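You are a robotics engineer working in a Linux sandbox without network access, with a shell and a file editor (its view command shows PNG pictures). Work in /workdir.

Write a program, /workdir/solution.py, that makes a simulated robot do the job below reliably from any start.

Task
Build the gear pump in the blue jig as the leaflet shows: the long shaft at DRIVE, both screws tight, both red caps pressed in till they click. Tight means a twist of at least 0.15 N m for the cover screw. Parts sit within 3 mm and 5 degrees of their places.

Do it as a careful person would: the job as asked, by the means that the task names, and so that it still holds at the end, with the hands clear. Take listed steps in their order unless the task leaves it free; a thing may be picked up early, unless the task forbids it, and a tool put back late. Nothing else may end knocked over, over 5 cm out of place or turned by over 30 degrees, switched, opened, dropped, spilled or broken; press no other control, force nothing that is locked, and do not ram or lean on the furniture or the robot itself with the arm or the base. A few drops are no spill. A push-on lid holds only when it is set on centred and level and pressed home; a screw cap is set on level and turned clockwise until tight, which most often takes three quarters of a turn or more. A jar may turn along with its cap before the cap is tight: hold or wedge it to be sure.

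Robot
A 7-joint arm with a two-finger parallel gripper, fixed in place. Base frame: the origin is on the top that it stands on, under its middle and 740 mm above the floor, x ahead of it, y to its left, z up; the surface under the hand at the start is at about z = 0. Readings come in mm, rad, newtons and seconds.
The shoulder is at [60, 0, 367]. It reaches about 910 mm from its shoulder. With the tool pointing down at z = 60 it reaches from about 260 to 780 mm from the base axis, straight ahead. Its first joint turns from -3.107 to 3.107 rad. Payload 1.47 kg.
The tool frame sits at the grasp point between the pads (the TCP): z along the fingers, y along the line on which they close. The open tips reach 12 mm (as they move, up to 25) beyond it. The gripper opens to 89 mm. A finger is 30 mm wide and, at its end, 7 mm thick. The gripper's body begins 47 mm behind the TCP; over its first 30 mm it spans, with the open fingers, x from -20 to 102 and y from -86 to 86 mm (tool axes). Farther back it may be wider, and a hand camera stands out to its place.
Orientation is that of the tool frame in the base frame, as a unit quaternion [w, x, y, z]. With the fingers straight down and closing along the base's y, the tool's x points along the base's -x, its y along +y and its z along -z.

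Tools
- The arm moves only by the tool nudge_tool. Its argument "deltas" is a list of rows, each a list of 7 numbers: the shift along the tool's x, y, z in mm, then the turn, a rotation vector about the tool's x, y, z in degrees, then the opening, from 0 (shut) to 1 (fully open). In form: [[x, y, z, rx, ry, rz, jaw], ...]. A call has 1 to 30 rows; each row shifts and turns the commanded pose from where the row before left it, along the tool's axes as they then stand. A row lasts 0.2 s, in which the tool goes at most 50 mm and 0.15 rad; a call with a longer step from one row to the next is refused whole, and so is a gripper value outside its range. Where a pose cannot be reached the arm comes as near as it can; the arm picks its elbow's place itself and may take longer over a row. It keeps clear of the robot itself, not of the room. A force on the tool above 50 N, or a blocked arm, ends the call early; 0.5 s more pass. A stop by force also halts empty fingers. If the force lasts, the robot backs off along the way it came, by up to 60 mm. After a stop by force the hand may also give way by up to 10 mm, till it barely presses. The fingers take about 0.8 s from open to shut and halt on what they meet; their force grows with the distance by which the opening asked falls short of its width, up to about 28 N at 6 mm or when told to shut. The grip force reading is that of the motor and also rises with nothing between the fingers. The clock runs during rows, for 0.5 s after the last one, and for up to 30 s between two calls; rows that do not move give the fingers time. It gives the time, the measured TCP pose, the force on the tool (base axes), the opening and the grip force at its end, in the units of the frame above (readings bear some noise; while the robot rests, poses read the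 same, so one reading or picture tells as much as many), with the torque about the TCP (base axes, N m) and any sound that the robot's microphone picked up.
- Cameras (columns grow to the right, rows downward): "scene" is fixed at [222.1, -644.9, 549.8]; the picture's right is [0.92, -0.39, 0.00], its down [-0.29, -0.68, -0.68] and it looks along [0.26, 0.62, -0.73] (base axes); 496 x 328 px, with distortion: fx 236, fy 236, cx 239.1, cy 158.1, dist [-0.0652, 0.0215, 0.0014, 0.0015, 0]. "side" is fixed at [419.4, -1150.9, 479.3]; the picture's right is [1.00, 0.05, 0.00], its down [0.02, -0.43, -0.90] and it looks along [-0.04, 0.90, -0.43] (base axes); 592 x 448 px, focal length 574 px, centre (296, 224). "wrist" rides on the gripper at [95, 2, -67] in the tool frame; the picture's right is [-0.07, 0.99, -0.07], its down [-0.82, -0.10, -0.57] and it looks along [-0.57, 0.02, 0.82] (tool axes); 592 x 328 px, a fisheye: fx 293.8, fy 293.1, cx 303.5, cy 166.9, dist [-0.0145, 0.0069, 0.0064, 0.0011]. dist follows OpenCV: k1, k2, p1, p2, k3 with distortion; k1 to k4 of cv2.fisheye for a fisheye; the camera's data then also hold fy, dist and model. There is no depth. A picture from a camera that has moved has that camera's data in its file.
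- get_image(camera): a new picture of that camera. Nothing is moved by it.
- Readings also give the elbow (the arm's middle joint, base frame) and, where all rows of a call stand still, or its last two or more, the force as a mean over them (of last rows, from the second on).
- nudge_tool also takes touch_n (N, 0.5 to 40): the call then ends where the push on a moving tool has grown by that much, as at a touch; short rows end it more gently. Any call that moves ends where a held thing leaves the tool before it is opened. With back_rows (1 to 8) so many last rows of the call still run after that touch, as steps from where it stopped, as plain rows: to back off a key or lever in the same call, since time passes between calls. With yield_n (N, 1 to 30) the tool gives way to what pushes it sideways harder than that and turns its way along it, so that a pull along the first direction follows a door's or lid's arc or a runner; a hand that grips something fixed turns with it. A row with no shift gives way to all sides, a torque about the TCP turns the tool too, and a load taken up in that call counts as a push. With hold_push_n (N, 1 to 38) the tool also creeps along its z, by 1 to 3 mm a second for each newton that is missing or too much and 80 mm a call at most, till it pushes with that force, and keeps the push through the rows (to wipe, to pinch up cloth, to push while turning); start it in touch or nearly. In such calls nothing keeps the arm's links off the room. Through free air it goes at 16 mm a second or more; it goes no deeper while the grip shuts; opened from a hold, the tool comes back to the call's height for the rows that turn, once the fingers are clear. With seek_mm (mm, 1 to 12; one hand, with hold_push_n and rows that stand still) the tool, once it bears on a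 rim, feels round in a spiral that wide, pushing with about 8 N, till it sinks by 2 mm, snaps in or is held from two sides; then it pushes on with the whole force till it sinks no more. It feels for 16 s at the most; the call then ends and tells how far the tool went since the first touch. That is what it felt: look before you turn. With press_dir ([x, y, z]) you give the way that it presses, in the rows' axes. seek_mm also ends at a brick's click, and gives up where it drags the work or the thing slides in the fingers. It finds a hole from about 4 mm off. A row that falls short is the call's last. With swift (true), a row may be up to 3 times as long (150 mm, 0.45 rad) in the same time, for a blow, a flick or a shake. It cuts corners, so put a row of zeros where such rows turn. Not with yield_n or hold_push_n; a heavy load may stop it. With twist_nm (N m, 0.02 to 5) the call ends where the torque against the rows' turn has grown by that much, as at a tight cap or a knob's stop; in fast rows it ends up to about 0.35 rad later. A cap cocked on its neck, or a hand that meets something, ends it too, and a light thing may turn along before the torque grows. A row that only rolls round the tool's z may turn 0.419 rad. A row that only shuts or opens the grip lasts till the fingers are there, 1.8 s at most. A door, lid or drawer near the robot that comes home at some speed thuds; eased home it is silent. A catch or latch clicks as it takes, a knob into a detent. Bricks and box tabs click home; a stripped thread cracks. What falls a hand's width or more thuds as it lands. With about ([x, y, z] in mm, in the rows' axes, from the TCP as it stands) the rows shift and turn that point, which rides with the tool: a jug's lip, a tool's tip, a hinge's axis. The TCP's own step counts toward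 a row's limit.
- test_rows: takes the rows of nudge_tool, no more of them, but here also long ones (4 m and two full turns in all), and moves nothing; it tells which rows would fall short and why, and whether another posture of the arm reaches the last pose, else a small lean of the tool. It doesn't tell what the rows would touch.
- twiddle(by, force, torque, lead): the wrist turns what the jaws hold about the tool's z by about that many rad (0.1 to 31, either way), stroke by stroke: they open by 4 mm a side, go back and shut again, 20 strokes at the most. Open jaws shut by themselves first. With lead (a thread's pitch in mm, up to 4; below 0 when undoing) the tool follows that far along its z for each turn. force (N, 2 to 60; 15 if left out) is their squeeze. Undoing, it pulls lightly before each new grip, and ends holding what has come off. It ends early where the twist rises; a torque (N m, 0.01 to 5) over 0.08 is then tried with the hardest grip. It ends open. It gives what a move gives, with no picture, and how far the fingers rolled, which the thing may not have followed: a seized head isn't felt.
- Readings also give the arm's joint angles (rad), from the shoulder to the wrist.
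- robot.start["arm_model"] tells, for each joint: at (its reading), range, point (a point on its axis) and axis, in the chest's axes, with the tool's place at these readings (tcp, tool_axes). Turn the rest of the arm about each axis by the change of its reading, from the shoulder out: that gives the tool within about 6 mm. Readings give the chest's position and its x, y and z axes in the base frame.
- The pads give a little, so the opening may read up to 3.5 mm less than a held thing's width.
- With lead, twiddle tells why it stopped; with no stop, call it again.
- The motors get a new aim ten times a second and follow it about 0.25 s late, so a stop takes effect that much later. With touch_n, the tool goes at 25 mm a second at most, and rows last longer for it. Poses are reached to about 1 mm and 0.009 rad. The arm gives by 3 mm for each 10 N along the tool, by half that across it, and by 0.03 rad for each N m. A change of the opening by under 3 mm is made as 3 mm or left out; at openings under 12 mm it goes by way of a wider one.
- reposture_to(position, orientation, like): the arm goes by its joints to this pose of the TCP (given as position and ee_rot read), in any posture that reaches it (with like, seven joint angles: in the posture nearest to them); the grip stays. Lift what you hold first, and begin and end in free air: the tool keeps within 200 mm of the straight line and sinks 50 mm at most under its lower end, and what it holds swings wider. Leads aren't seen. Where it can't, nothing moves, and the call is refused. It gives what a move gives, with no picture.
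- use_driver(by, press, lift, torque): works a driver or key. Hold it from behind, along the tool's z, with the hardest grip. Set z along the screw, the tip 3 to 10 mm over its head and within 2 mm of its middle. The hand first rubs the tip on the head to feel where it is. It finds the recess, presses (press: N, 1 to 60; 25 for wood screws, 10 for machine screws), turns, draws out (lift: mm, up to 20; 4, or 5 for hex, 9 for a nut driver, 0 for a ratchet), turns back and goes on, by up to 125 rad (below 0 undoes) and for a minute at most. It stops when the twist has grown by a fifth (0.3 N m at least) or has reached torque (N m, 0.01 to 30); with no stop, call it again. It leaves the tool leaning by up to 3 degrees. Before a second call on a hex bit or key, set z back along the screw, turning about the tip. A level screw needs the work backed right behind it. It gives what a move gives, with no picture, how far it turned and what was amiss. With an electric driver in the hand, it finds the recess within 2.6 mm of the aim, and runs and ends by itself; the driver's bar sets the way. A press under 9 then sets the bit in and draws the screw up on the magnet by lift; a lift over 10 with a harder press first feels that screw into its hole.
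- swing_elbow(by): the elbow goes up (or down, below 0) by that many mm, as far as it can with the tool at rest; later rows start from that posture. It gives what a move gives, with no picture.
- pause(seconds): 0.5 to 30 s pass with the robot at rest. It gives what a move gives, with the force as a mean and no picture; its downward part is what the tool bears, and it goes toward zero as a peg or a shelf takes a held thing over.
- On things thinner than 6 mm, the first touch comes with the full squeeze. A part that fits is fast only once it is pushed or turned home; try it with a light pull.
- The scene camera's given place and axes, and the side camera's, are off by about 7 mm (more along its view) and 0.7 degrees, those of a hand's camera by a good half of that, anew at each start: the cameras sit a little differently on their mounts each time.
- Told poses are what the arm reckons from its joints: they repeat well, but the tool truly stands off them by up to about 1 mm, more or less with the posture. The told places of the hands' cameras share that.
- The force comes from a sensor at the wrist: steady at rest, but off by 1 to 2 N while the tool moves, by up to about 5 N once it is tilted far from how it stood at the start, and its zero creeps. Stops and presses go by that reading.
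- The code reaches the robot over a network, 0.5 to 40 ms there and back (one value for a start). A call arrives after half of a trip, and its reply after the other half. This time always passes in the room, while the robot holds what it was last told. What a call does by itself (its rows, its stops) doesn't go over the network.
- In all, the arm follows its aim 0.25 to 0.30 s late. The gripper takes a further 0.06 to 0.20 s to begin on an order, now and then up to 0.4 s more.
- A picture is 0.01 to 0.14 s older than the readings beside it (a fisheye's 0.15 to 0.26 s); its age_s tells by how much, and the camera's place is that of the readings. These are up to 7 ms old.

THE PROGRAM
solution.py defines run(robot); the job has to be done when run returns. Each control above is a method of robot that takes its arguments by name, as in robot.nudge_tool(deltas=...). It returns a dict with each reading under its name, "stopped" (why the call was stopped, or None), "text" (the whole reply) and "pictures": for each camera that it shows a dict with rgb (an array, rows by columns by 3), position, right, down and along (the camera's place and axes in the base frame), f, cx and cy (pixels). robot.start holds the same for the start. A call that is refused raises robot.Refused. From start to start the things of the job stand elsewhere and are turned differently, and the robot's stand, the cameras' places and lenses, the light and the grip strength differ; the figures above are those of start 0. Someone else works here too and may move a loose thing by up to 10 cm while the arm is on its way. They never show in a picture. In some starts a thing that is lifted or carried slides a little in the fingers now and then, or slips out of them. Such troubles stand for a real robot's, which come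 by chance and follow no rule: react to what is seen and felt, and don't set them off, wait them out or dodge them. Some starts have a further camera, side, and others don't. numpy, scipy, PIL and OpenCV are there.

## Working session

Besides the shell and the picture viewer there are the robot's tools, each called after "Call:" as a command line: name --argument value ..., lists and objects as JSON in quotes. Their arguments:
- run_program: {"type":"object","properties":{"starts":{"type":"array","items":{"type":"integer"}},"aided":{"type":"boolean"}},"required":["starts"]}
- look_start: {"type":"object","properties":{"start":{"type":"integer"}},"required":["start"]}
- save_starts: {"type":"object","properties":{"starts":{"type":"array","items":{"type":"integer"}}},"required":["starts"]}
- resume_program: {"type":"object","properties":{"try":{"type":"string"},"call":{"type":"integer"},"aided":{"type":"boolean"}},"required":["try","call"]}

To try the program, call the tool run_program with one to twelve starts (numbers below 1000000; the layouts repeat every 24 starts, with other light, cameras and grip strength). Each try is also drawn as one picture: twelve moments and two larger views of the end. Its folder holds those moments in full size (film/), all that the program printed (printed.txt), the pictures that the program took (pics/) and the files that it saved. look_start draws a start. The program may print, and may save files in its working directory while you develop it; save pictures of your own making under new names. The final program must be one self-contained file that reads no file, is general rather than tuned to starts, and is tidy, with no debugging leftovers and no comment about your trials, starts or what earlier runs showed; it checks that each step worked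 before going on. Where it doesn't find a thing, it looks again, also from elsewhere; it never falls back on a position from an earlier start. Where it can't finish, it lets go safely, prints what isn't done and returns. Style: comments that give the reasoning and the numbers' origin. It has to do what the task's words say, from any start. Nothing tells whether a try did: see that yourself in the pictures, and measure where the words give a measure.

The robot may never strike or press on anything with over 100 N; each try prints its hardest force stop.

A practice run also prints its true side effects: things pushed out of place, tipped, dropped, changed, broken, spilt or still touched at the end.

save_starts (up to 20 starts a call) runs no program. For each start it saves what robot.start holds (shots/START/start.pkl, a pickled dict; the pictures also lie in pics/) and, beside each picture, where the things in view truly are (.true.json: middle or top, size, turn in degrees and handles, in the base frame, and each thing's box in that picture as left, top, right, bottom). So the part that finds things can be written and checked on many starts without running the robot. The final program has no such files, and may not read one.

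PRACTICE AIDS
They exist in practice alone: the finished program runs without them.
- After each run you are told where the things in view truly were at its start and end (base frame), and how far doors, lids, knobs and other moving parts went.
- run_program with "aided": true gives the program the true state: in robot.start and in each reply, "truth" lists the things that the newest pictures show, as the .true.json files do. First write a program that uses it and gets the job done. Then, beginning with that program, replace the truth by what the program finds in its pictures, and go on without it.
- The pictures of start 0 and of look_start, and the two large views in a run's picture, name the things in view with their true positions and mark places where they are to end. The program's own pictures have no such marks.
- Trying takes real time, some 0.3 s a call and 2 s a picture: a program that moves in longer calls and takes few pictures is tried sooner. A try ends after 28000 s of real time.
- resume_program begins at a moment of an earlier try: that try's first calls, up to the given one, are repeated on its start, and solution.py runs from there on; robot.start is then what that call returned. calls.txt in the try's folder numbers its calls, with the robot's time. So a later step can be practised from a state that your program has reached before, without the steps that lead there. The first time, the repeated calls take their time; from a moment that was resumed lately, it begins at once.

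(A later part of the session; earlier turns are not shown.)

```bash
cd /workdir; cat src/09_hand.py
```

```text
# ---------------------------------------------------------------------------------------------
# Handling one part
# ---------------------------------------------------------------------------------------------

def pecks(kind):
    """Where else to try when a part does not go in: along the pads, across them, and a turn.

    Chamfers take up about 1 mm. Only along the pads can a part have slid far.
    """
    def along(*distances):
        return [(side * x, 0, 0) for x in distances for side in (1, -1)]

    near = [(x, y, 0) for x, y, _ in circle(0, 0, 0, 1.2, 6)[[0, 3, 1, 4, 2, 5]]]
    far = [(x, y, 0) for x, y, _ in circle(0, 0, 0, 2.4, 8)[[0, 4, 2, 6, 1, 5, 3, 7]]]
    if kind is IDLER_GEAR:
        return [(0, 0, Gear.period / 2)] + near + [(0, 0, Gear.period / 4), (0, 0, -Gear.period / 4)] + along(2.4)
    return near + [(0, 0, 1.8), (0, 0, -1.8)] * isinstance(kind, Slab) + far + along(3.8)


class Hand:
    """Takes a part, and puts it into a hole or down again."""

    def __init__(self, arm, eye):
        self.arm, self.eye = arm, eye
        self.part, self.move = None, None
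        self.driver = None      # while the key is held by its handle

    def hover(self, tool, opening, least):
        """Goes to above the tool's pose, to where nothing is near but at least by so much."""
        arm, room = self.arm, self.eye.bench.room(self.part)
        above = raised(tool, max(least, Arm.MARGIN - arm.headroom(room, tool, opening)))
        arm.travel(room, above, 0 if self.part else opening, like=arm.posture_for(room, tool, Arm.LIFT))
        return above

    def way_out(self, tool, opening, others=np.zeros((0, 3))):
        """A lift and a level shift (mostly none) that get the hand and the other points out from under the stand."""
        room, stand, hand = self.eye.bench.room(), HeightMap(-100, STAND), self.arm.outline(tool, opening)
        points = np.vstack([hand, others])
        points = points[points[:, 2] < STAND_PLATE[0, 2]]
        if not len(points) or stand.headroom(points, 3) > 0:
            return 25, np.eye(4)

        def clearance(way):
            poses = raised(between(np.eye(4), way[1], 20), way[0])
            return min(0, room.above(place(poses, hand), 1.6, OVERHANG - 4).min())

        asides = [shift(*end) for distance in range(10, 160, 10) for end in circle(0, 0, 0, distance, 24)]
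        return max(((lift, aside) for aside in asides if stand.headroom(place(aside, points), 1.5 * Arm.MARGIN) > 0
                    for lift in (25, 6)), key=clearance)

    def approach(self, tool, opening, lift, aside):
        """Brings the empty hand to just above the pose, along the way out."""
        above = self.hover(aside @ tool, opening, 25)
        if point(aside).any():
            above = raised(tool, lift)
            self.arm.move(aside @ above, above, step=10)
        self.arm.settle(above)

    def withdraw(self, tool, lift, aside):
        lifted = raised(self.arm.pose, max(0, tool[2, 3] + lift - self.arm.height))
        self.arm.move(lifted, aside @ lifted, step=7)

    def take(self, part, move):
        tool = move.pose @ move.grip
        depth = part.seen.floor - move.pose[2, 3]       # in its hole, if it stands in one
        lift, aside = self.way_out(tool, move.opening, place(move.pose, part.kind.skin))
        self.approach(tool, move.opening, lift, aside)
        try:
            if depth < 0:
                self.check_still_there(part)
            grip = self.grasp(part, move)
            self.part, part.seen = part, None
            self.driver = Driver(self.arm, grip) if part.kind is KEY and depth > 0 else None
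            self.hold(move._replace(grip=grip))
        finally:
            self.withdraw(tool, max(lift, depth + 8), aside)

    def take_back(self, part):
        """Draws a part out of the pump again, with the hand as it was when it let go. Tells whether it came."""
        arm, move = self.arm, part.release
        tool = move.pose @ move.grip
        self.approach(tool, move.opening, 25, np.eye(4))
        idle = arm.steady_force()
        try:
            self.grasp(part, move)
            arm.move(raised(tool, 5), step=1.5)
            # Bushes and dowels weigh next to nothing, the end plate 2 N, the housing 4. More is the pump coming along.
            if (idle - arm.steady_force())[2] > (1.2 if part.kind in (BUSH, DOWEL) else 5.2):
                arm.move(tool, step=1.5)
                arm.jaws(move.opening)
                raise Setback("it is stuck")
            self.part, self.driver = part, None
            self.hold(move)
        except Setback as trouble:
            print(f"taking the {part.kind.name} back: {trouble}")
        self.withdraw(tool, max(25, move.step.mouth - move.step.seat[2] + 8), np.eye(4))
        return self.part is part

    def grasp(self, part, move):
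        """Lowers the open fingers round the part and shuts them. Returns the grip as it has come out."""
        arm, bench, tool = self.arm, self.eye.bench, move.pose @ move.grip
        if abs(tool[2, 1]) > 0.1:       # a hand that is tipped sideways comes down aslant, in the plane of its pads
            arm.move(arm.pose @ shift(0, point(inverse(arm.pose) @ tool)[1], 0))
        # Where the tips must all but touch the bench top, they feel for it first.
        gap = place(tool, finger_points(move.opening))[:, 2].min() - bench.top[2, 3]
        if gap < 2.5:
            touched = arm.feel(raised(tool, -gap - 2.5), step=4)
            blocked = arm.height > tool[2, 3] - gap + 2
            if not blocked:
                arm.move(raised(arm.pose, gap if touched else gap + 1))
        else:
            blocked = arm.feel(tool, step=5) and arm.height > tool[2, 3] + 1.5
        if blocked:
            arm.snags.append(tool)
            raise Setback("the fingers met something on their way down")
        grip = inverse(raised(move.pose, (arm.height - tool[2, 3]) * (gap < 2.5))) @ arm.pose
        arm.jaws(0)
        width = arm.width
        if not move.width - 3.5 < width < move.width + 1.5:     # the pads give by up to 3.5 mm
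            arm.jaws(move.opening)
            arm.snags.append(tool)
            if width < 1 and part.seen:
                bench.misses.append(part.seen)
            raise Setback(f"the jaws shut to {width:.1f} mm instead of {move.width:.1f}")
        return grip

    def rake(self, part, start, stop):
        """Shoves the part along the bench with the shut fingers."""
        arm = self.arm
        way_out = self.way_out(start, 0)
        self.approach(start, 0, *way_out)
        arm.snags.append(start)     # should the part stay where it is, the next stroke will be another
        arm.feel(raised(start, -3.5), step=4)
        # Fingers that were stopped at about the height of the part's middle would pass over it.
        if arm.height - start[2, 3] > max(1, part.seen.middle[2] - part.seen.spot[2, 3] - 3):
            self.withdraw(start, *way_out)
            raise Setback("the fingers met something on their way down")
        arm.move(raised(arm.pose, 1.5))
        arm.feel(raised(stop, arm.height - stop[2, 3]), step=4, force=6)
        part.seen, part.where = None, part.where + 0.7 * (point(stop) - point(start))
        self.withdraw(arm.pose, *self.way_out(arm.pose, 0))

    def hold(self, move):
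        self.move = move
        self.arm.load = place(inverse(move.grip), self.part.kind.skin)

    def check_still_there(self, part):
        """A last look from just above the grip. It is a poor angle, so it is not heeded twice in a row."""
        view, seen = self.eye.picture(), part.seen
        hidden = self.eye.bench.room(part).hides(seen.middle + circle(0, 0, 0, 4, 6), view.eye).any()
        again = seen.again([view.tinted(part.kind.material)])
        gone = again.quality < 0.25 or np.linalg.norm(again.middle - seen.middle) > 3
        part.doubted = gone and not part.doubted and not hidden
        if part.doubted:
            raise Setback("it does not seem to be where it was")

    def check_grip(self, view):
        """Follows the part if it has sunk in the fingers.

        One picture tells its height less well than the way it was taken does, so only a clearly
        better fit counts, and only beyond the 2.5 mm by which the picture may misjudge it.
        """
        kind, tool = self.part.kind, self.arm.pose
        view, pose = view.tinted(kind.material), tool @ inverse(self.move.grip)
        eye = point(inverse(pose), *view.eye)
        edges = kind.edges(eye, held=True)
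        sunk, aside = combinations(np.arange(-1, 16, 0.5), np.arange(-1.5, 2, 0.5))
        pixels, normals = view.trace(shift(*tool[:2, 1, None] * aside, -sunk) @ pose, edges)
        lengths = apparent_lengths(edges, eye) * view.shows(pixels)
        scores = (lengths * view.support(pixels, normals)).sum(1) / (lengths.sum(1) + 5)
        if scores.max() > scores[sunk <= 2.5].max() + 0.2:
            self.hold(self.move._replace(grip=inverse(raised(pose, -sunk[scores.argmax()])) @ tool))

    def insert(self):
        """Brings the part over its seat, lowers it in by touch and lets go. Returns its pose in the pump."""
        arm, bench, step = self.arm, self.eye.bench, self.move.step
        seat = inverse(bench.frame_of(step.kind)) @ self.move.goal
        depth = step.mouth - seat[2, 3]
        self.hover(self.move.goal @ self.move.grip, self.move.width, depth + 10)
        view = self.eye.picture()
        self.check_grip(view)
        if not isinstance(step.kind, (Slab, Key)):
            for points in step.kind.obstacles(arm.pose @ inverse(self.move.grip)):
                view.cover(points, 3)
            bench.find_pump([view])
        self.lower(raised(bench.frame_of(step.kind) @ seat, self.move.short), depth - self.move.short, step)
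        self.let_go()
        return raised(seat, -step.proud)

    def lower(self, goal, depth, step):
        """Lowers the part by that depth to the goal. Wherever it hangs, it is tried a little to the side."""
        arm, grip = self.arm, self.move.grip
        floor, pads = (goal @ grip)[2, 3], spin("z", heading_of(goal @ grip))
        above = raised(goal @ grip, depth + 3)
        arm.move(raised(above, max(0, arm.height - above[2, 3])), step=15)
        if not arm.feel(above, step=5):
            arm.settle(above)
        aim, least, tries = goal, np.inf, None
        while True:
            # A stop comes 0.25 s late. Where the part may catch it creeps, or it would be knocked askew in the fingers.
            end, force = -1.0 if self.move.short == 0 else 0, min(step.push, 4)
            if not arm.feel(raised(aim @ grip, max(end, arm.height - floor - 6)), step=1, force=force):
                arm.feel(raised(aim @ grip, end), step=3, force=force)
            left = arm.press(step.push, floor + 0.5) - floor
            if np.linalg.norm((point(arm.pose) - point(aim @ grip))[:2]) > (2.8 if step.kind is BUSH else 4):
                arm.move(raised(arm.pose, depth - left + 8), step=7)
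                raise Setback("it has keeled over between the fingers")
            if left < step.slack:
                return
            if left < least - 3:        # it got past one catch; the search begins anew at the next
                goal, least, tries = aim, left, iter(pecks(step.kind))
            x, y, turn = next(tries, (None,) * 3)
            if x is None:
                arm.move(raised(arm.pose, depth - left + 8), step=7)
                raise Setback(f"it hangs {left:.1f} mm above its seat")
            aim = shift(*point(pads, x, y)) @ goal @ spin("z", turn)
            arm.move(raised(arm.pose, 2.5), raised(aim @ grip, arm.height - floor + 2.5))

    def lay_down(self):
        """Sets the part on the bench by touch and lets go. It may have slid by a pad's length either way."""
        tool = self.move.goal @ self.move.grip
        self.hover(tool, self.move.width, 25)
        self.arm.move(raised(tool, 25), step=15)
        self.arm.feel(raised(tool, -25), step=2, force=2.5)
        self.part.laid = self.move.goal
        self.let_go()

    def let_go(self):
        arm, part, move = self.arm, self.part, self.move
        part.release = move._replace(pose=arm.pose @ inverse(move.grip), opening=move.width + RELEASE)
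        part.where = point(part.release.pose, z=part.kind.length / 2)
        arm.jaws(move.width + RELEASE * (3 if part.kind is KEY else 1))     # the key will lean
        self.part = None
        if part.kind is KEY and move.step and not self.driver:      # rising fingers would take it along by its handle
            arm.move(arm.pose @ shift(0, 0, -60), step=10)
        arm.move(raised(arm.pose, 45), step=12)

    def drive(self, head):
        """Tightens the screw whose head's top is at that point, with the key that is held."""
        bench, move = self.eye.bench, self.move
        first, angle = Planner(self.arm, bench.room(self.part)).stroke(head, move.grip, move.width)
        self.hover(shift(*head) @ spin("z", first) @ move.grip, move.width, 35)
        # The cover's front edge is bare between the shaft seal and the dowel's hole.
        self.driver.aim(head, bench.pump @ shift(-25, -27, 52) @ spin("z", -90), angle)
        self.driver.tighten()

    def stow_key(self):
        """Puts the key that is held by its handle back into the holder, whose near end serves to feel the tip."""
        jig, move = self.eye.bench.jig, self.move
        x, y, bottom, top = RACK_HOLES[KEY][0]
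        self.hover(move.goal @ move.grip, move.width, 70 - self.driver.tip[2])
        self.driver.aim(point(jig, x, y, top), jig @ shift(KEY_HOLDER[0, 0], y - 12, top) @ spin("z", 180), 0)
        self.driver.stow(top - bottom)
        self.let_go()


class Driver:
    """Works with the key, which is held by its handle.

    use_driver needs the key in line with the fingers, but the holder is mostly out of an upright
    hand's reach. So the hand swings round the key instead. The key may sink and swing between the
    pads, and its handle hides its tip from the camera, so where the tip is has to be felt.
    """
    LEAD = 1.25         # M8
    SOCKET = 4.7        # its depth, as felt with the key
    PRESS = 4
    TIGHT = 0.3         # N m: twice what the task asks, and half of what pries the jaws open
    CLEAR = 9           # the tip's height over a hole between two tries

    def __init__(self, arm, grip):
        self.arm, self.grip = arm, grip
        self.tip = np.zeros(3)      # where the key's tip really is, in the frame that the key had when it was taken

    def aim(self, mouth, edge, angle):
        """Begins work on a hole, with the key above it.

        The edge is a frame on the rim of a flat top nearby, its x pointing out; the angle is a stroke's.
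        """
        self.mouth, self.edge, self.angle = mouth.copy(), edge, angle
        self.first = self.yaw = heading_of(self.key)
        self.guess = np.zeros(3)    # how far aside the next try goes
        self.misses = 0
        self.felt = []              # the key's frames while its tip sat in the socket

    @property
    def key(self):
        return self.arm.pose @ inverse(self.grip)

    @property
    def depth(self):
        return self.mouth[2] - point(self.key, *self.tip)[2]

    @property
    def engaged(self):
        return abs(self.depth - self.SOCKET) < 2.2

    @property
    def twist(self):
        """The torque about the screw's axis."""
        arm = self.arm
        return (arm.torque + np.cross(point(arm.pose) - self.mouth, arm.force) / 1000)[2]

    def tool(self, yaw, lift):
        return raised(shift(*self.mouth), lift) @ spin("z", yaw) @ shift(*-self.tip - self.guess) @ self.grip

    def tighten(self):
        """Strokes, a sixth of a turn at a time, till the screw is tight. It takes about four turns."""
        sixths = 0
        while sixths < 40:
            # The handle starts 27 mm above the pads' end, and 13 mm at the tip is a lean of 7 degrees.
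            if self.tip[2] < -12 or abs(self.tip[1]) > 13:
                raise Setback("the key has slid in the fingers and is taken anew")
            self.set_down()
            for count in range(self.angle // 60):
                # Within a sixth of a turn the flats line up and the tip drops in, if it is over the socket.
                stopped = self.turn(60, twist_nm=self.TIGHT / 2)
                if self.engaged:
                    sixths += 1
                    self.learn()
                    if stopped or self.twist > self.TIGHT / 2:
                        if self.pull_tight():
                            return self.lift_off()
                        break
                elif count or not 0.8 < self.depth < self.SOCKET:       # a tip that has just caught gets one more sixth
                    break
            depth, engaged = self.depth, self.engaged
            self.lift_off()
            if not engaged:
                self.search(depth)
        raise Setback("the screw does not come tight")

    def stow(self, depth):
        """Puts the key into a plain hole of that depth."""
        arm = self.arm
        while True:
            self.set_down()
            if self.depth > 5:
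                # With the handle brought over the hole, the key swings back upright about its tip.
                self.tip[1] = 0
                arm.move(self.tool(self.yaw, -self.depth), step=3)
                arm.feel(self.tool(self.yaw, -depth - 1), step=4, force=4)
                arm.press(8, self.tool(self.yaw, 3 - depth)[2, 3])
            reached = self.depth
            if reached > depth / 2:
                return
            self.rise()
            self.search(reached)

    def search(self, depth):
        """The tip got only to that depth. Chooses where to try next; a tip that was not on the rim is felt anew."""
        self.felt.clear()
        self.misses += 1
        if self.misses > 16:
            raise Setback("the key does not find its hole")
        if self.misses % 8 == 1 or not -1.2 < depth < self.SOCKET:
            self.guess, self.guesses = np.zeros(3), itertools.cycle(pecks(KEY)[self.misses // 8 * 6:])
            self.feel_tip()
        else:
            along, across, _ = next(self.guesses)
            self.guess = np.array([across, along, 0])

    def feel_tip(self):
        """Touches the flat top with the tip, and then its flank. That tells how far the key has sunk and swung."""
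        def tool(out, up):
            return shift(*point(self.edge, out, 0, up) - self.mouth) @ self.tool(self.yaw, 0)

        def tip():
            return point(inverse(self.edge) @ self.key, *self.tip)

        arm, middle = self.arm, self.first - min(self.angle / 2, 85)
        arm.move(raised(arm.pose, 14))      # it may have sunk by that much
        self.swing(middle + wrap(heading_of(self.edge) + 90 - middle, 180))
        high = tip()[2]
        arm.move(tool(-12, high), step=15)
        if not arm.feel(tool(-12, min(0, self.tip[2]) - 5), step=3):
            raise Setback("the key's tip was not felt")
        self.tip[2] -= tip()[2]
        arm.move(tool(-12, 8), tool(18, 8), step=15)
        arm.feel(tool(18, -3.5), step=3)
        # A sideways 3 N would swing the key, so the force is read at rest, where it is steady to 0.3 N.
        forces = []
        for out in np.arange(17, -12, -2):
            self.go(tool(out, -3.5)[None], rests=3)
            forces.append(arm.force @ self.edge[:3, 0])
            if forces[-1] > np.median(forces[:3]) + 0.9:
                self.tip[1] += (KEY.sections[0, 2] - tip()[0]) * (self.edge[:3, 0] @ self.key[:3, 1])
                break
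        arm.move(tool(8, -3.5), tool(8, high), step=8)

    def go(self, poses, rests=1):
        """Through the poses, which have to be in free air or nearly."""
        arm = self.arm
        stopped = arm.run(arm.line(arm.pose, poses[0], 10) + arm.rows_through(poses) + rests * [arm.row()])
        if stopped or np.abs(untwist(inverse(arm.pose) @ poses[-1])).max() > 6:
            raise Setback(f"the hand did not get to its pose with the key ({stopped})")

    def swing(self, yaw):
        """Swings round above the hole."""
        self.go(self.tool(np.linspace(self.yaw, yaw, int(abs(yaw - self.yaw) / 8) + 2), max(self.CLEAR, -self.depth)))
        self.yaw = yaw

    def set_down(self):
        """Goes back to the stroke's start, and lowers the tip till it bears."""
        arm, above = self.arm, self.tool(self.first, self.CLEAR)
        self.swing(self.first)
        if self.depth > -self.CLEAR - 2 or not arm.feel(above, step=5):
            arm.settle(above)
            arm.tare()
            arm.feel(self.tool(self.yaw, -2 * self.SOCKET))

    def turn(self, angle, **options):
        """Turns clockwise. On the way it gives in to side forces and makes up the push along the screw."""
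        arm = self.arm
        count = int(np.ceil(abs(angle) / 6))
        share = np.linspace(0, 1, count + 1)
        # The hand's tilt under load about doubles the sideways give at the key's tip.
        relief = arm.give((arm.force - [0, 0, self.PRESS]) * [1.5, 1.5, 1])[0]
        offsets = np.minimum(1, share * count / 2)[:, None] * relief if count > 1 else share[:, None] * relief
        poses = shift(*offsets.T) @ self.tool(self.yaw - share * angle, -share * angle / 360 * self.LEAD)
        stopped = arm.run(arm.rows_through(poses) + [arm.row()], **options)
        turned = wrap(self.yaw - heading_of(self.key))
        self.yaw -= turned
        if self.engaged:
            self.mouth[2] -= turned / 360 * self.LEAD
        return stopped

    def learn(self):
        """The tip stays in the socket as the hand swings round, which tells where each of them is."""
        self.tip, self.guess, self.misses = self.tip + self.guess, np.zeros(3), 0
        self.felt.append(self.key)
        rows = [np.c_[key[:2, :2], -np.eye(2), -key[:2, 3]] for key in self.felt]
        rows = np.vstack(rows + [0.3 * np.c_[np.eye(4), np.r_[self.tip[:2], self.mouth[:2]]]])      # in doubt both stay
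        tip, mouth = np.linalg.lstsq(rows[:, :4], rows[:, 4], rcond=None)[0].reshape(2, 2)
        self.edge = shift(*mouth - self.mouth[:2], 0) @ self.edge
        self.tip[:2], self.mouth[:2] = tip, mouth

    def pull_tight(self):
        """Steps of about 0.08 N m till the twist is enough. A stop by twist would slacken it unread."""
        for _ in range(7):
            if self.twist > self.TIGHT:
                break
            self.turn(6)
        return self.twist > self.TIGHT

    def lift_off(self):
        """Takes the twist off the key and draws it out.

        A key that still binds would lift the pump, so the first pull is no longer than the arm gives.
        """
        arm = self.arm
        for _ in range(20):
            if self.twist < self.TIGHT / 5:
                arm.move(raised(arm.pose, 7), step=4)
                if arm.force[2] > -4 or self.depth < -self.CLEAR:
                    break
            self.turn(-2)
        self.rise()

    def rise(self):
        self.arm.move(raised(self.arm.pose, max(4, self.depth + self.CLEAR)), step=6)
```

```bash
cd /workdir; sed -n 478,495p runs/057_start97/calls.txt; cat runs/057_start97/pics/485_wrist.json; echo; cat runs/057_start97/pics/489_wrist.json; echo; ls runs/057_start97 runs/057_start97/film; head -30 runs/057_start97/printed.txt; sed -n 288,380p runs/057_start109/calls.txt | awk '{printf "%s:%s:%s ", $1,$2,substr($4,1,3)}'; cat src/03_robot.py
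```

```text
478 684.5 s reposture_to
479 685.5 s nudge_tool
480 686.4 s nudge_tool
481 686.4 s get_image
482 690.1 s reposture_to
483 691.1 s nudge_tool
484 691.9 s nudge_tool
485 691.9 s get_image
486 694.0 s nudge_tool
487 696.0 s nudge_tool
488 699.3 s reposture_to
489 700.9 s nudge_tool
490 701.7 s nudge_tool
491 701.7 s get_image
492 704.7 s reposture_to
493 705.7 s nudge_tool
494 706.5 s nudge_tool
495 706.5 s get_image
{"position": [478.4, 7.4, 204.0], "right": [0.4521, -0.8887, 0.0767], "down": [-0.8679, -0.4184, 0.2678], "along": [-0.2059, -0.1876, -0.9605], "f": 260.5, "cx": 282.7, "cy": 173.3, "fy": 259.9, "dist": [0.0111, 0.002, 0.0068, 0.0015], "model": "fisheye", "age_s": 0.185}
{"position": [378.9, 110.7, 171.6], "right": [0.1187, -0.9238, 0.3641], "down": [-0.9584, -0.0108, 0.285], "along": [-0.2594, -0.3828, -0.8866], "f": 260.5, "cx": 282.7, "cy": 173.3, "fy": 259.9, "dist": [0.0111, 0.002, 0.0068, 0.0015], "model": "fisheye", "age_s": 0.199}
runs/057_start97:
calls.txt
film
film.png
pics
printed.txt
solution.py

runs/057_start97/film:
00_0s.png
01_39s.png
02_65s.png
03_105s.png
04_188s.png
05_262s.png
06_325s.png
07_446s.png
08_614s.png
09_805s.png
10_900s.png
11_1026s.png
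cover: the fingers met something on their way down
cover: it does not seem to be where it was
cover: the fingers met something on their way down
cover: it is not in its seat (felt -3.8 mm off its height)
cover: the fingers can neither take the part nor shove it
cover: the fingers can neither take the part nor shove it
cover: the fingers can neither take the part nor shove it
cover: the fingers can neither take the part nor shove it
cover: the fingers can neither take the part nor shove it
cover: the fingers can neither take the part nor shove it
cover: the fingers can neither take the part nor shove it
cover: the fingers can neither take the part nor shove it
cover: the fingers can neither take the part nor shove it
cover: the fingers can neither take the part nor shove it
cover: the fingers can neither take the part nor shove it
cover: the fingers can neither take the part nor shove it
cover: the fingers can neither take the part nor shove it
cover: the fingers can neither take the part nor shove it
cover: the fingers can neither take the part nor shove it
cover: the fingers can neither take the part nor shove it
Stopped: cover: no success in 20 attempts. Not done: cover, screw, screw, cap, cap.
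288:410.6:nud 289:411.8:nud 290:413.0:nud 291:414.2:nud 292:415.4:nud 293:416.5:nud 294:417.7:nud 295:418.9:nud 296:420.1:nud 297:421.1:nud 298:422.6:nud 299:424.1:nud 300:425.8:nud 301:427.0:nud 302:428.2:nud 303:429.4:nud 304:430.6:nud 305:431.7:nud 306:432.9:nud 307:434.5:nud 308:435.4:nud 309:438.2:rep 310:439.2:nud 311:440.0:nud 312:440.0:get 313:442.8:rep 314:443.8:nud 315:445.8:nud 316:447.0:nud 317:448.2:nud 318:449.2:nud 319:451.9:rep 320:452.9:nud 321:453.7:nud 322:453.7:get 323:455.1:nud 324:457.6:rep 325:458.6:nud 326:459.4:nud 327:459.4:get 328:465.6:rep 329:466.5:nud 330:467.3:nud 331:467.3:get 332:471.6:rep 333:472.6:nud 334:473.5:nud 335:474.5:nud 336:475.3:nud 337:475.3:get 338:477.4:nud 339:479.9:nud 340:482.7:nud 341:485.4:nud 342:487.2:rep 343:488.2:nud 344:489.8:nud 345:489.8:get 346:490.9:nud 347:492.6:nud 348:493.6:nud 349:494.6:nud 350:496.8:nud 351:498.8:nud 352:499.9:nud 353:501.1:nud 354:502.3:nud 355:503.5:nud 356:504.8:nud 357:506.4:nud 358:508.0:nud 359:509.1:nud 360:510.3:nud 361:511.5:nud 362:512.9:nud 363:514.4:nud 364:515.5:nud 365:516.7:nud 366:517.9:nud 367:519.1:nud 368:520.5:nud 369:522.3:nud 370:523.4:nud 371:524.6:nud 372:525.8:nud 373:527.0:nud 374:528.4:nud 375:529.8:nud 376:531.0:nud 377:532.2:nud 378:533.4:nud 379:534.6:nud 380:535.9:nud # ---------------------------------------------------------------------------------------------
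# The robot's shape and the room around it
# ---------------------------------------------------------------------------------------------

def tip_reach(opening):
    """How far the fingertips stand beyond the TCP: they swing on 55 mm links, from 12 to 25 mm."""
    return np.sqrt(55 ** 2 - (np.asarray(opening) / 2 - 9.5) ** 2) - 30


def both_sides(*blocks):
    points = np.vstack(blocks)
    return np.vstack([points, points * [1, -1, 1]])


def finger_points(opening):
    """The fingers in the tool frame: 30 wide, 7 thick at the end and 13 farther up, first along a rib."""
    inner, tip = opening / 2, tip_reach(opening)
    return both_sides(block((-15, 15), (inner, inner + 7), (tip - 7, tip), 4),
                      block((-8, 8), (inner + 10, inner + 13), (tip - 8, tip - 8), 4),
                      block((-15, 15), (inner, inner + 13), (tip - 35, tip - 14), 7))


# Gripper body, connector box, camera with its bracket, and wrist, as measured in side pictures.
HAND_BODY = np.vstack([block((-27, 27), (-50, 50), (-47, -75), 14),
                       block((-37, 37), (-52, 52), (-90, -150), 18),
                       block((-55, -30), (-20, 20), (-85, -125), 13),
                       block((75, 110), (-18, 18), (-62, -105), 12),
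                       block((40, 70), (-10, 10), (-95, -135), 15)]
                      + [circle(0, 0, z, 47, 14) for z in range(-165, -290, -20)])
WRIST_LENGTH = 247      # from the TCP back to the level of the sixth joint (arm_model)
WRIST_REACH = 712       # that point's reach from the shoulder, less 10 mm to keep the elbow bent


def body_points(opening):
    inner, tip = opening / 2, tip_reach(opening)
    return np.vstack([HAND_BODY,
                      both_sides(block((-18, 18), (inner + 2, inner + 18), (tip - 52, tip - 38), 12),
                                 block((-15, 15), (inner + 18, inner + 44), (-65, tip - 58), 14))])


class Chain:
    """Kinematics of the arm, from robot.start["arm_model"]. Works on stacks of postures."""
    SPARE = np.array([0.08, 0.08, 0.08, 0.16, 0.08, 0.08, 0.08])    # the robot shuns the joints' ends, most the elbow's

    def __init__(self, start, tool):
        model = start["arm_model"]
        chest = rigid(start["chest position"], np.array(start["chest axes"]).T)
        self.rest = np.array(model["at"])
        self.low, self.high = np.array(model["range"]).T
        self.points = place(chest, model["point"])
        self.axes = unit(np.array(model["axis"]) @ chest[:3, :3].T)
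        self.skews = [np.cross(np.eye(3), axis) for axis in self.axes]
        self.tool = tool
        self.shoulder = self.points[0]

    def forward(self, postures):
        """The tool's pose, and a point and the axis of each joint."""
        angles = np.atleast_2d(postures) - self.rest
        pose = np.tile(np.eye(4), (len(angles), 1, 1))
        points, axes = [], []
        for angle, centre, axis, skew in zip(angles.T, self.points, self.axes, self.skews):
            points.append(point(pose, *centre))
            axes.append(pose[:, :3, :3] @ axis)
            step = np.tile(np.eye(4), (len(angles), 1, 1))
            angle = angle[:, None, None]
            step[:, :3, :3] += np.sin(angle) * skew + (1 - np.cos(angle)) * (skew @ skew)
            step[:, :3, 3] = centre - step[:, :3, :3] @ centre
            pose = pose @ step
        return pose @ self.tool, np.stack(points, 1), np.stack(axes, 1)

    def follow(self, goals, postures, rounds=25):
        """Damped least squares from the given postures. Also tells which ones got there."""
        postures = np.array(np.atleast_2d(postures), float)
        scale = 300     # mm that count as much as one rad
        for left in range(rounds, 0, -1):
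            pose, points, axes = self.forward(postures)
            turn = goals[..., :3, :3] @ np.swapaxes(pose[:, :3, :3], 1, 2)
            error = np.c_[(goals[..., :3, 3] - pose[:, :3, 3]) / scale,
                          Rotation.from_matrix(turn).as_rotvec()][..., None]
            columns = np.concatenate([np.cross(axes, pose[:, None, :3, 3] - points) / scale, axes], 2)
            jacobian = np.swapaxes(columns, 1, 2)
            # The spare joint keeps the elbow up; the last rounds only close the error.
            drift = np.zeros(postures.shape + (1,))
            drift[:, 2, 0] = -0.3 * postures[:, 2] * (left > 10)
            gain = columns @ inverse(jacobian @ columns + 1e-3 * np.eye(6))
            step = (gain @ (error - jacobian @ drift) + drift)[..., 0]
            step *= np.minimum(1, 0.4 / (np.abs(step).max(1, keepdims=True) + 1e-9))
            postures = np.clip(postures + step, self.low + self.SPARE, self.high - self.SPARE)
        return postures, np.linalg.norm(error[..., 0], axis=1) * scale < 1

    def solve(self, goal):
        """Postures that reach the goal, the plainest first."""
        base = np.radians(bearing(point(goal, z=-WRIST_LENGTH) - self.shoulder))
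        seeds = [[base, 0.3, 0, 1.8, forearm, 1.2, roll] for forearm in (-1, 0, 1) for roll in (-2, 0, 2)]
        postures, there = self.follow(goal, seeds, 40)
        # With the upper arm upright and the wrist straight, a small step sideways takes a lurch of the whole arm.
        postures = postures[there & (np.abs(postures[:, 2]) < 0.6) & (np.hypot(postures[:, 1], postures[:, 5]) > 0.25)]
        return postures[np.argsort(np.abs(postures[:, [2, 4, 6]]) @ [1, 0.3, 0.1])]

    def forearm_points(self, postures):
        """The underside of the wrist and the forearm, a tube of 58 mm radius."""
        joints = self.forward(postures)[1]
        share = np.linspace(0, 1, 7)[:, None]
        centres = np.concatenate([joints[:, 5:6] + share * (joints[:, 3:4] - joints[:, 5:6]),
                                  (joints[:, 5:6] + joints[:, 6:7]) / 2], 1)
        bowl = np.vstack([circle(0, 0, -10, 57, 8), circle(0, 0, -45, 37, 8), [[0, 0, -58]]])
        return (centres[:, :, None] + bowl).reshape(len(joints), -1, 3)


# The robot's own stand, as measured in pictures: a plate, the height from which it overhangs its
# round foot, a post on it and the arm's first link.
STAND_PLATE = rectangle(-140, 139, -131, 220, 102)
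OVERHANG = 70
STAND = [STAND_PLATE, circle(0, 0, 103, 120), circle(-105, 175, 900, 50), circle(60, 0, 420, 70)]


class HeightMap:
    """Everything on the bench stands on it, so one height for each square millimetre will do.

    An obstacle is a set of points: their hull in plan, as high as the highest of them. A pose that
    clears the map can also be reached and left straight from above, unless a height is given below
    which things may go in under the stand's plate. Things not yet found may stand up to the unseen height.
    """
    CORNER = np.array([-500, -1100])
    SIZE = (2200, 1700)

    def __init__(self, table, obstacles, under=-np.inf, unseen=-np.inf):
        self.table, self.under, self.unseen = table, under, unseen
        self.obstacles = sorted(obstacles, key=lambda points: points[:, 2].max())
        self.heights = np.array([table] + [points[:, 2].max() for points in self.obstacles])
        self.layers, self.spaces = {}, {}

    def layer(self, margin):
        """The number of the height in each cell, with every obstacle grown sideways by the margin."""
        if margin not in self.layers:
            self.layers[margin] = np.zeros(self.SIZE, np.uint8)
            rim = circle(0, 0, 0, max(margin - 0.5, 0), 12)[:, :2]      # drawing adds half a cell
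            for number, points in enumerate(self.obstacles, 1):
                grown = (points[:, None, :2] + rim - self.CORNER).reshape(-1, 2)
                hull = cv2.convexHull(np.round(grown * 16).astype(np.int32))
                cv2.fillConvexPoly(self.layers[margin], hull, number, shift=4)
        return self.layers[margin]

    def above(self, points, margin, under=-np.inf):
        cells = np.round(points[..., :2] - self.CORNER).astype(np.int32)
        rows, columns = cells[..., 1].clip(0, self.SIZE[0] - 1), cells[..., 0].clip(0, self.SIZE[1] - 1)
        heights = self.heights[self.layer(margin)[rows, columns]]
        sheltered = (heights == STAND_PLATE[0, 2]) & (points[..., 2] < max(self.under, under))
        return points[..., 2] - np.where(sheltered, self.table, heights)

    def headroom(self, points, margin):
        return self.above(points, margin).min(-1)

    def space(self, points, height):
        """The level distance from each point to the nearest thing that rises above that height."""
        if height not in self.spaces:
            free = (self.heights <= height).astype(np.uint8)[self.layer(0)]
            self.spaces[height] = cv2.distanceTransform(free, cv2.DIST_L2, 5)
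        return View.sample(self.spaces[height], points[..., :2] - self.CORNER)

    def hides(self, points, eye):
        """Which points cannot be seen from the eye."""
        rays = points[..., None, :] + np.arange(3, 130, 4)[:, None] * unit(eye - points)[..., None, :]
        return self.above(rays, 0, OVERHANG).min(-1) < 0


# ---------------------------------------------------------------------------------------------
# Moving the arm
# ---------------------------------------------------------------------------------------------

class Arm:
    """The robot's controls, in terms of poses."""
    MARGIN = 12         # kept all round on the way from place to place
    SAG = 12            # kept in addition under a held part, which may slide down in the fingers
    LIFT = 70           # from where it works, the hand must be able to rise by so much
    SENSOR = 150        # in free air the torque reads as if the force's error acted this far behind the TCP

    def __init__(self, robot):
        self.robot = robot
        self.sounds = ""
        self.zero = np.zeros(3)         # the force that the wrist reads in free air
        self.take(robot.start)
        self.chain = Chain(robot.start, self.pose)
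        self.opening = self.width       # the opening last asked for
        self.load = np.zeros((0, 3))    # points of the held part, in the tool frame
        self.favour = 0                 # the hand's preferred turn; it changes so that no attempt repeats a failed one
        self.snags = []                 # poses at which a grip came to nothing

    def take(self, reply):
        w, x, y, z = reply["ee_rot"]
        self.pose = rigid(reply["position"], Rotation.from_quat([x, y, z, w]).as_matrix())
        self.posture = np.array(reply["joint angles"])
        self.force = reply["contact_force"] - self.zero
        self.torque = reply["wrist_torque"] + np.cross(self.SENSOR * self.pose[:3, 2], self.zero) / 1000
        self.width = reply["width"]
        self.stopped = reply.get("stopped") or ""
        self.sounds += " ".join(line for line in reply.get("text", "").splitlines() if line.startswith("heard"))

    @property
    def height(self):
        return self.pose[2, 3]

    def heard_click(self):
        return "snap" in self.sounds or "click" in self.sounds

    def row(self, motion=(0, 0, 0, 0, 0, 0), opening=None):
        opening = self.opening if opening is None else opening
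        jaw = min(1.0, (opening + 0.5) / 89.3) if opening > 0 else 0.0   # from the width readings
        return [float(value) for value in motion] + [float(jaw)]

    def run(self, rows, **options):
        """Runs the rows, 30 to a call. Returns why they were stopped, or ""."""
        for first in range(0, len(rows), 30):
            try:
                self.take(self.robot.nudge_tool(deltas=rows[first:first + 30], **options))
            except self.robot.Refused as refusal:
                raise Setback(f"the robot refused a move ({refusal})") from refusal
            self.check_load()
            if self.stopped:
                break
        return self.stopped

    def check_load(self):
        if len(self.load) and ("left the tool" in self.stopped or self.width < 3):
            self.load = self.load[:0]
            raise Setback("the part slipped out of the fingers")

    def rows_through(self, poses):
        return [self.row(untwist(inverse(a) @ b)) for a, b in zip(poses, poses[1:])]

    def line(self, start, goal, step):
        """Rows for a straight move; 8 degrees a row is just under the 0.15 rad allowed."""
        motion = untwist(inverse(start) @ goal)
        count = int(max(1, np.ceil(np.linalg.norm(motion[:3]) / step), np.ceil(np.linalg.norm(motion[3:]) / 8)))
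        return self.rows_through(between(start, goal, count))

    def move(self, *goals, step=40, **options):
        """Straight lines through the goals. A still row at each lets the lagging arm catch up."""
        rows = []
        for start, goal in zip((self.pose,) + goals, goals):
            rows += self.line(start, goal, step) + [self.row()]
        return self.run(rows, **options)

    def glide(self, *goals):
        """Through the goals without a halt."""
        self.run([row for start, goal in zip((self.pose,) + goals, goals) for row in self.line(start, goal, 40)]
                 + [self.row()])

    def settle(self, goal):
        """Takes out what a move fell short by. Steps under 0.4 mm are lost in the joints."""
        for _ in range(2):
            error = untwist(inverse(self.pose) @ goal)
            if np.linalg.norm(point(goal)[:2] - point(self.pose)[:2]) > 0.4 or np.abs(error[3:]).max() > 0.5:
                self.move(goal)

    def feel(self, goal, step=2.5, force=3):
        """Creeps toward the goal and tells whether something was touched on the way.

        3 N is above the 1 to 2 N by which the reading is off in motion.
        """
        return bool(self.move(goal, step=step, touch_n=force))

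    def steady_force(self):
        """The force at rest, which is steady to 0.3 N."""
        self.run(3 * [self.row()])
        return self.force

    def tare(self):
        """To be called in free air. The wrist's zero creeps, and shifts by up to 8 N as the hand tilts."""
        self.zero = self.zero + self.force
        self.force, self.torque = np.zeros((2, 3))

    def give(self, force):
        """How the tool shifts and turns (base axes) under a force.

        The stated 3 mm for 10 N along the tool and half that across, plus the joints' own give;
        their stiffness (N m per rad) is fitted to pose readings under load.
        """
        pose, points, axes = (values[0] for values in self.chain.forward(self.posture))
        levers = np.cross(axes, point(pose) - points)
        angles = levers @ force / 1000 / [1700, 1450, 700, 580, 1300, 1900, 800]
        along = self.pose[:3, 2]
        return np.array([angles @ levers + 0.15 * (force + along * (along @ force)), np.degrees(angles @ axes)])

    def press(self, force, floor, until=lambda: False):
        """Pushes straight down, harder step by step, till the tool is at the floor or sinks no more.

        Left to itself the arm would give sideways and cock the part, so that is made up for.
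        Returns the tool's lowest height.
        """
        start, sunk = self.pose, 1
        for _ in range(16):
            if self.height < floor or until() or (self.force[2] > force - 2.5 and sunk < 0.3):
                break
            drift = [(point(start) - point(self.pose)) * [1, 1, 0], untwist(start @ inverse(self.pose))[3:]]
            before = self.height
            self.ease(0.7 * np.array(drift) - self.give([0, 0, min(self.force[2] + 8, force)] - self.force))
            sunk = before - self.height
            if self.stopped:
                break
            if sunk > 2 and self.force[2] < 1 and self.height > floor:
                # It has come free, so the next stop is felt for.
                self.feel(raised(start, floor - 1.5 - start[2, 3]), step=3)
        lowest = self.height
        if self.force[2] > 5:
            self.ease(self.give(self.force))
        return lowest

    def ease(self, motion):
        half = self.row((motion @ self.pose[:3, :3]).ravel() / 2)
        self.run([half, half, self.row()])

    def jaws(self, opening):
        self.opening = opening
        if opening > 0:
            self.load = self.load[:0]
        self.run([self.row()])

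    def outline(self, poses, opening):
        hand = place(poses, np.vstack([finger_points(opening), body_points(opening)]))
        return np.concatenate([hand, place(poses, self.load) - [0, 0, self.SAG]], -2)

    def headroom(self, room, poses, opening):
        """The least height of the hand and its load over what lies within the margin."""
        return room.headroom(self.outline(poses, opening), self.MARGIN)

    def within_reach(self, poses):
        return np.linalg.norm(point(poses, z=-WRIST_LENGTH) - self.chain.shoulder, axis=-1) < WRIST_REACH

    def posture_for(self, room, goal, lift=0):
        """A posture that reaches the goal clear of the room, or None.

        For a plan, the hand must also be able to rise by the lift, with 0.2 rad to spare in each joint.
        The last joint is let off: a level hand with its camera on top always brings it near its end.
        """
        if not self.within_reach(goal):
            return None
        for posture in self.chain.solve(goal)[:3]:
            if room.headroom(self.chain.forearm_points(posture), 0)[0] > (10 if lift else 5):
                both, there = self.chain.follow(raised(goal, np.array([0, lift])), [posture, posture], 12)
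                spare = np.minimum(both - self.chain.low, self.chain.high - both)
                if not lift or (there.all() and (spare > 6 * [0.2] + [0.1 if goal[2, 2] > -0.75 else 0.2]).all()):
                    return posture
        return None

    def route(self, room, goal, posture, opening):
        """The lowest way that clears the room: up, across by the joints, and down.

        Returns the poses of the way up, and the poses and postures of the way across.
        """
        ends = np.stack([self.pose, goal])
        start, end = ends = raised(ends, np.maximum(0, self.MARGIN - self.headroom(room, ends, opening)))
        for level in np.arange(ends[:, 2, 3].min(), 560, 15):
            tops = raised(ends, np.maximum(0, level - ends[:, 2, 3]))
            both, there = self.chain.follow(tops, [self.posture, posture], 12)
            postures = np.linspace(*both, 41)
            across = self.chain.forward(postures)[0]
            # Where a joint runs out on the way up, the hand comes as near as it can.
            across[[0, -1]] = np.where(there[:, None, None], tops, across[[0, -1]])
            way = np.concatenate([between(start, across[0], 5), across, between(across[-1], end, 5)])
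            forearm = self.chain.forearm_points(postures[1:])
            clear = (room.above(forearm, 0) > 3) | (forearm[..., 2] > 300)      # up there is only the robot itself
            if (clear.all() and self.headroom(room, way, opening).min() > self.MARGIN - 2
                    and self.outline(across, opening)[..., 2].min() > room.unseen + self.MARGIN - 2):
                return (start, across[0]), across, postures
        raise NoWay("no clear way was found for the arm")

    def travel(self, room, goal, opening, like=None):
        """Goes to a goal in free air, in a posture like the given one. On the way the jaws take the opening."""
        posture = self.posture_for(room, goal) if like is None else self.chain.follow(goal, like)[0][0]
        if posture is None:
            raise NoWay("the arm cannot reach the pose")
        up, across, postures = self.route(room, goal, posture, max(self.width, opening))
        if up[-1][2, 3] > self.height + 1:
            self.glide(*up)
        # Over a short way the straight line is as good as the joints' own.
        short = np.abs(postures[-1] - self.posture).max() < 0.6
        if short or not self.cross(across, postures):
            self.opening = opening
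            self.move(*[across[-1]] * bool(short), goal)
        if np.abs(untwist(inverse(self.pose) @ goal)).max() > 4:
            raise Setback(f"the arm did not get to its pose ({self.stopped})")
        self.tare()

    def cross(self, poses, postures):
        """Goes by the joints; a way that bulges too much for one call is halved. Returns why it was stopped, or ""."""
        x, y, z, w = Rotation.from_matrix(poses[-1, :3, :3]).as_quat().tolist()
        try:
            self.take(self.robot.reposture_to(position=point(poses[-1]).tolist(), orientation=[w, x, y, z],
                                              like=postures[-1].tolist()))
        except self.robot.Refused:
            half = len(poses) // 2
            if half < 5:
                return self.move(poses[-1])
            return self.cross(poses[:half + 1], postures[:half + 1]) or self.cross(poses[half:], postures[half:])
        self.check_load()
        return self.stopped
```

```bash
cd /workdir; cat > t81.py <<'E'
import cv2,numpy as np
ims=[]
for d,n,c in [(109,291,(270,230)),(109,333,(270,230)),(109,366,(290,120)),(109,377,(290,120)),(109,382,(90,100)),(109,533,(470,220)),(97,485,(250,130)),(97,489,(260,90))]:
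    im=cv2.imread(f'runs/057_start{d}/pics/{n}_wrist.png'); im=(255*(im/255.)**.7).astype(np.uint8)
    k=2.4
    im=cv2.warpAffine(im,np.array([[k,0,240-k*c[0]],[0,k,240-k*c[1]]]),(480,480),flags=cv2.INTER_CUBIC); cv2.putText(im,f'{d}/{n}',(4,16),0,.6,(0,255,255),2); ims.append(im)
cv2.imwrite('v/a.png',np.vstack([np.hstack(ims[k:k+4]) for k in range(0,len(ims),4)]))
E
python3 t81.py
```

```text
(no output)
```

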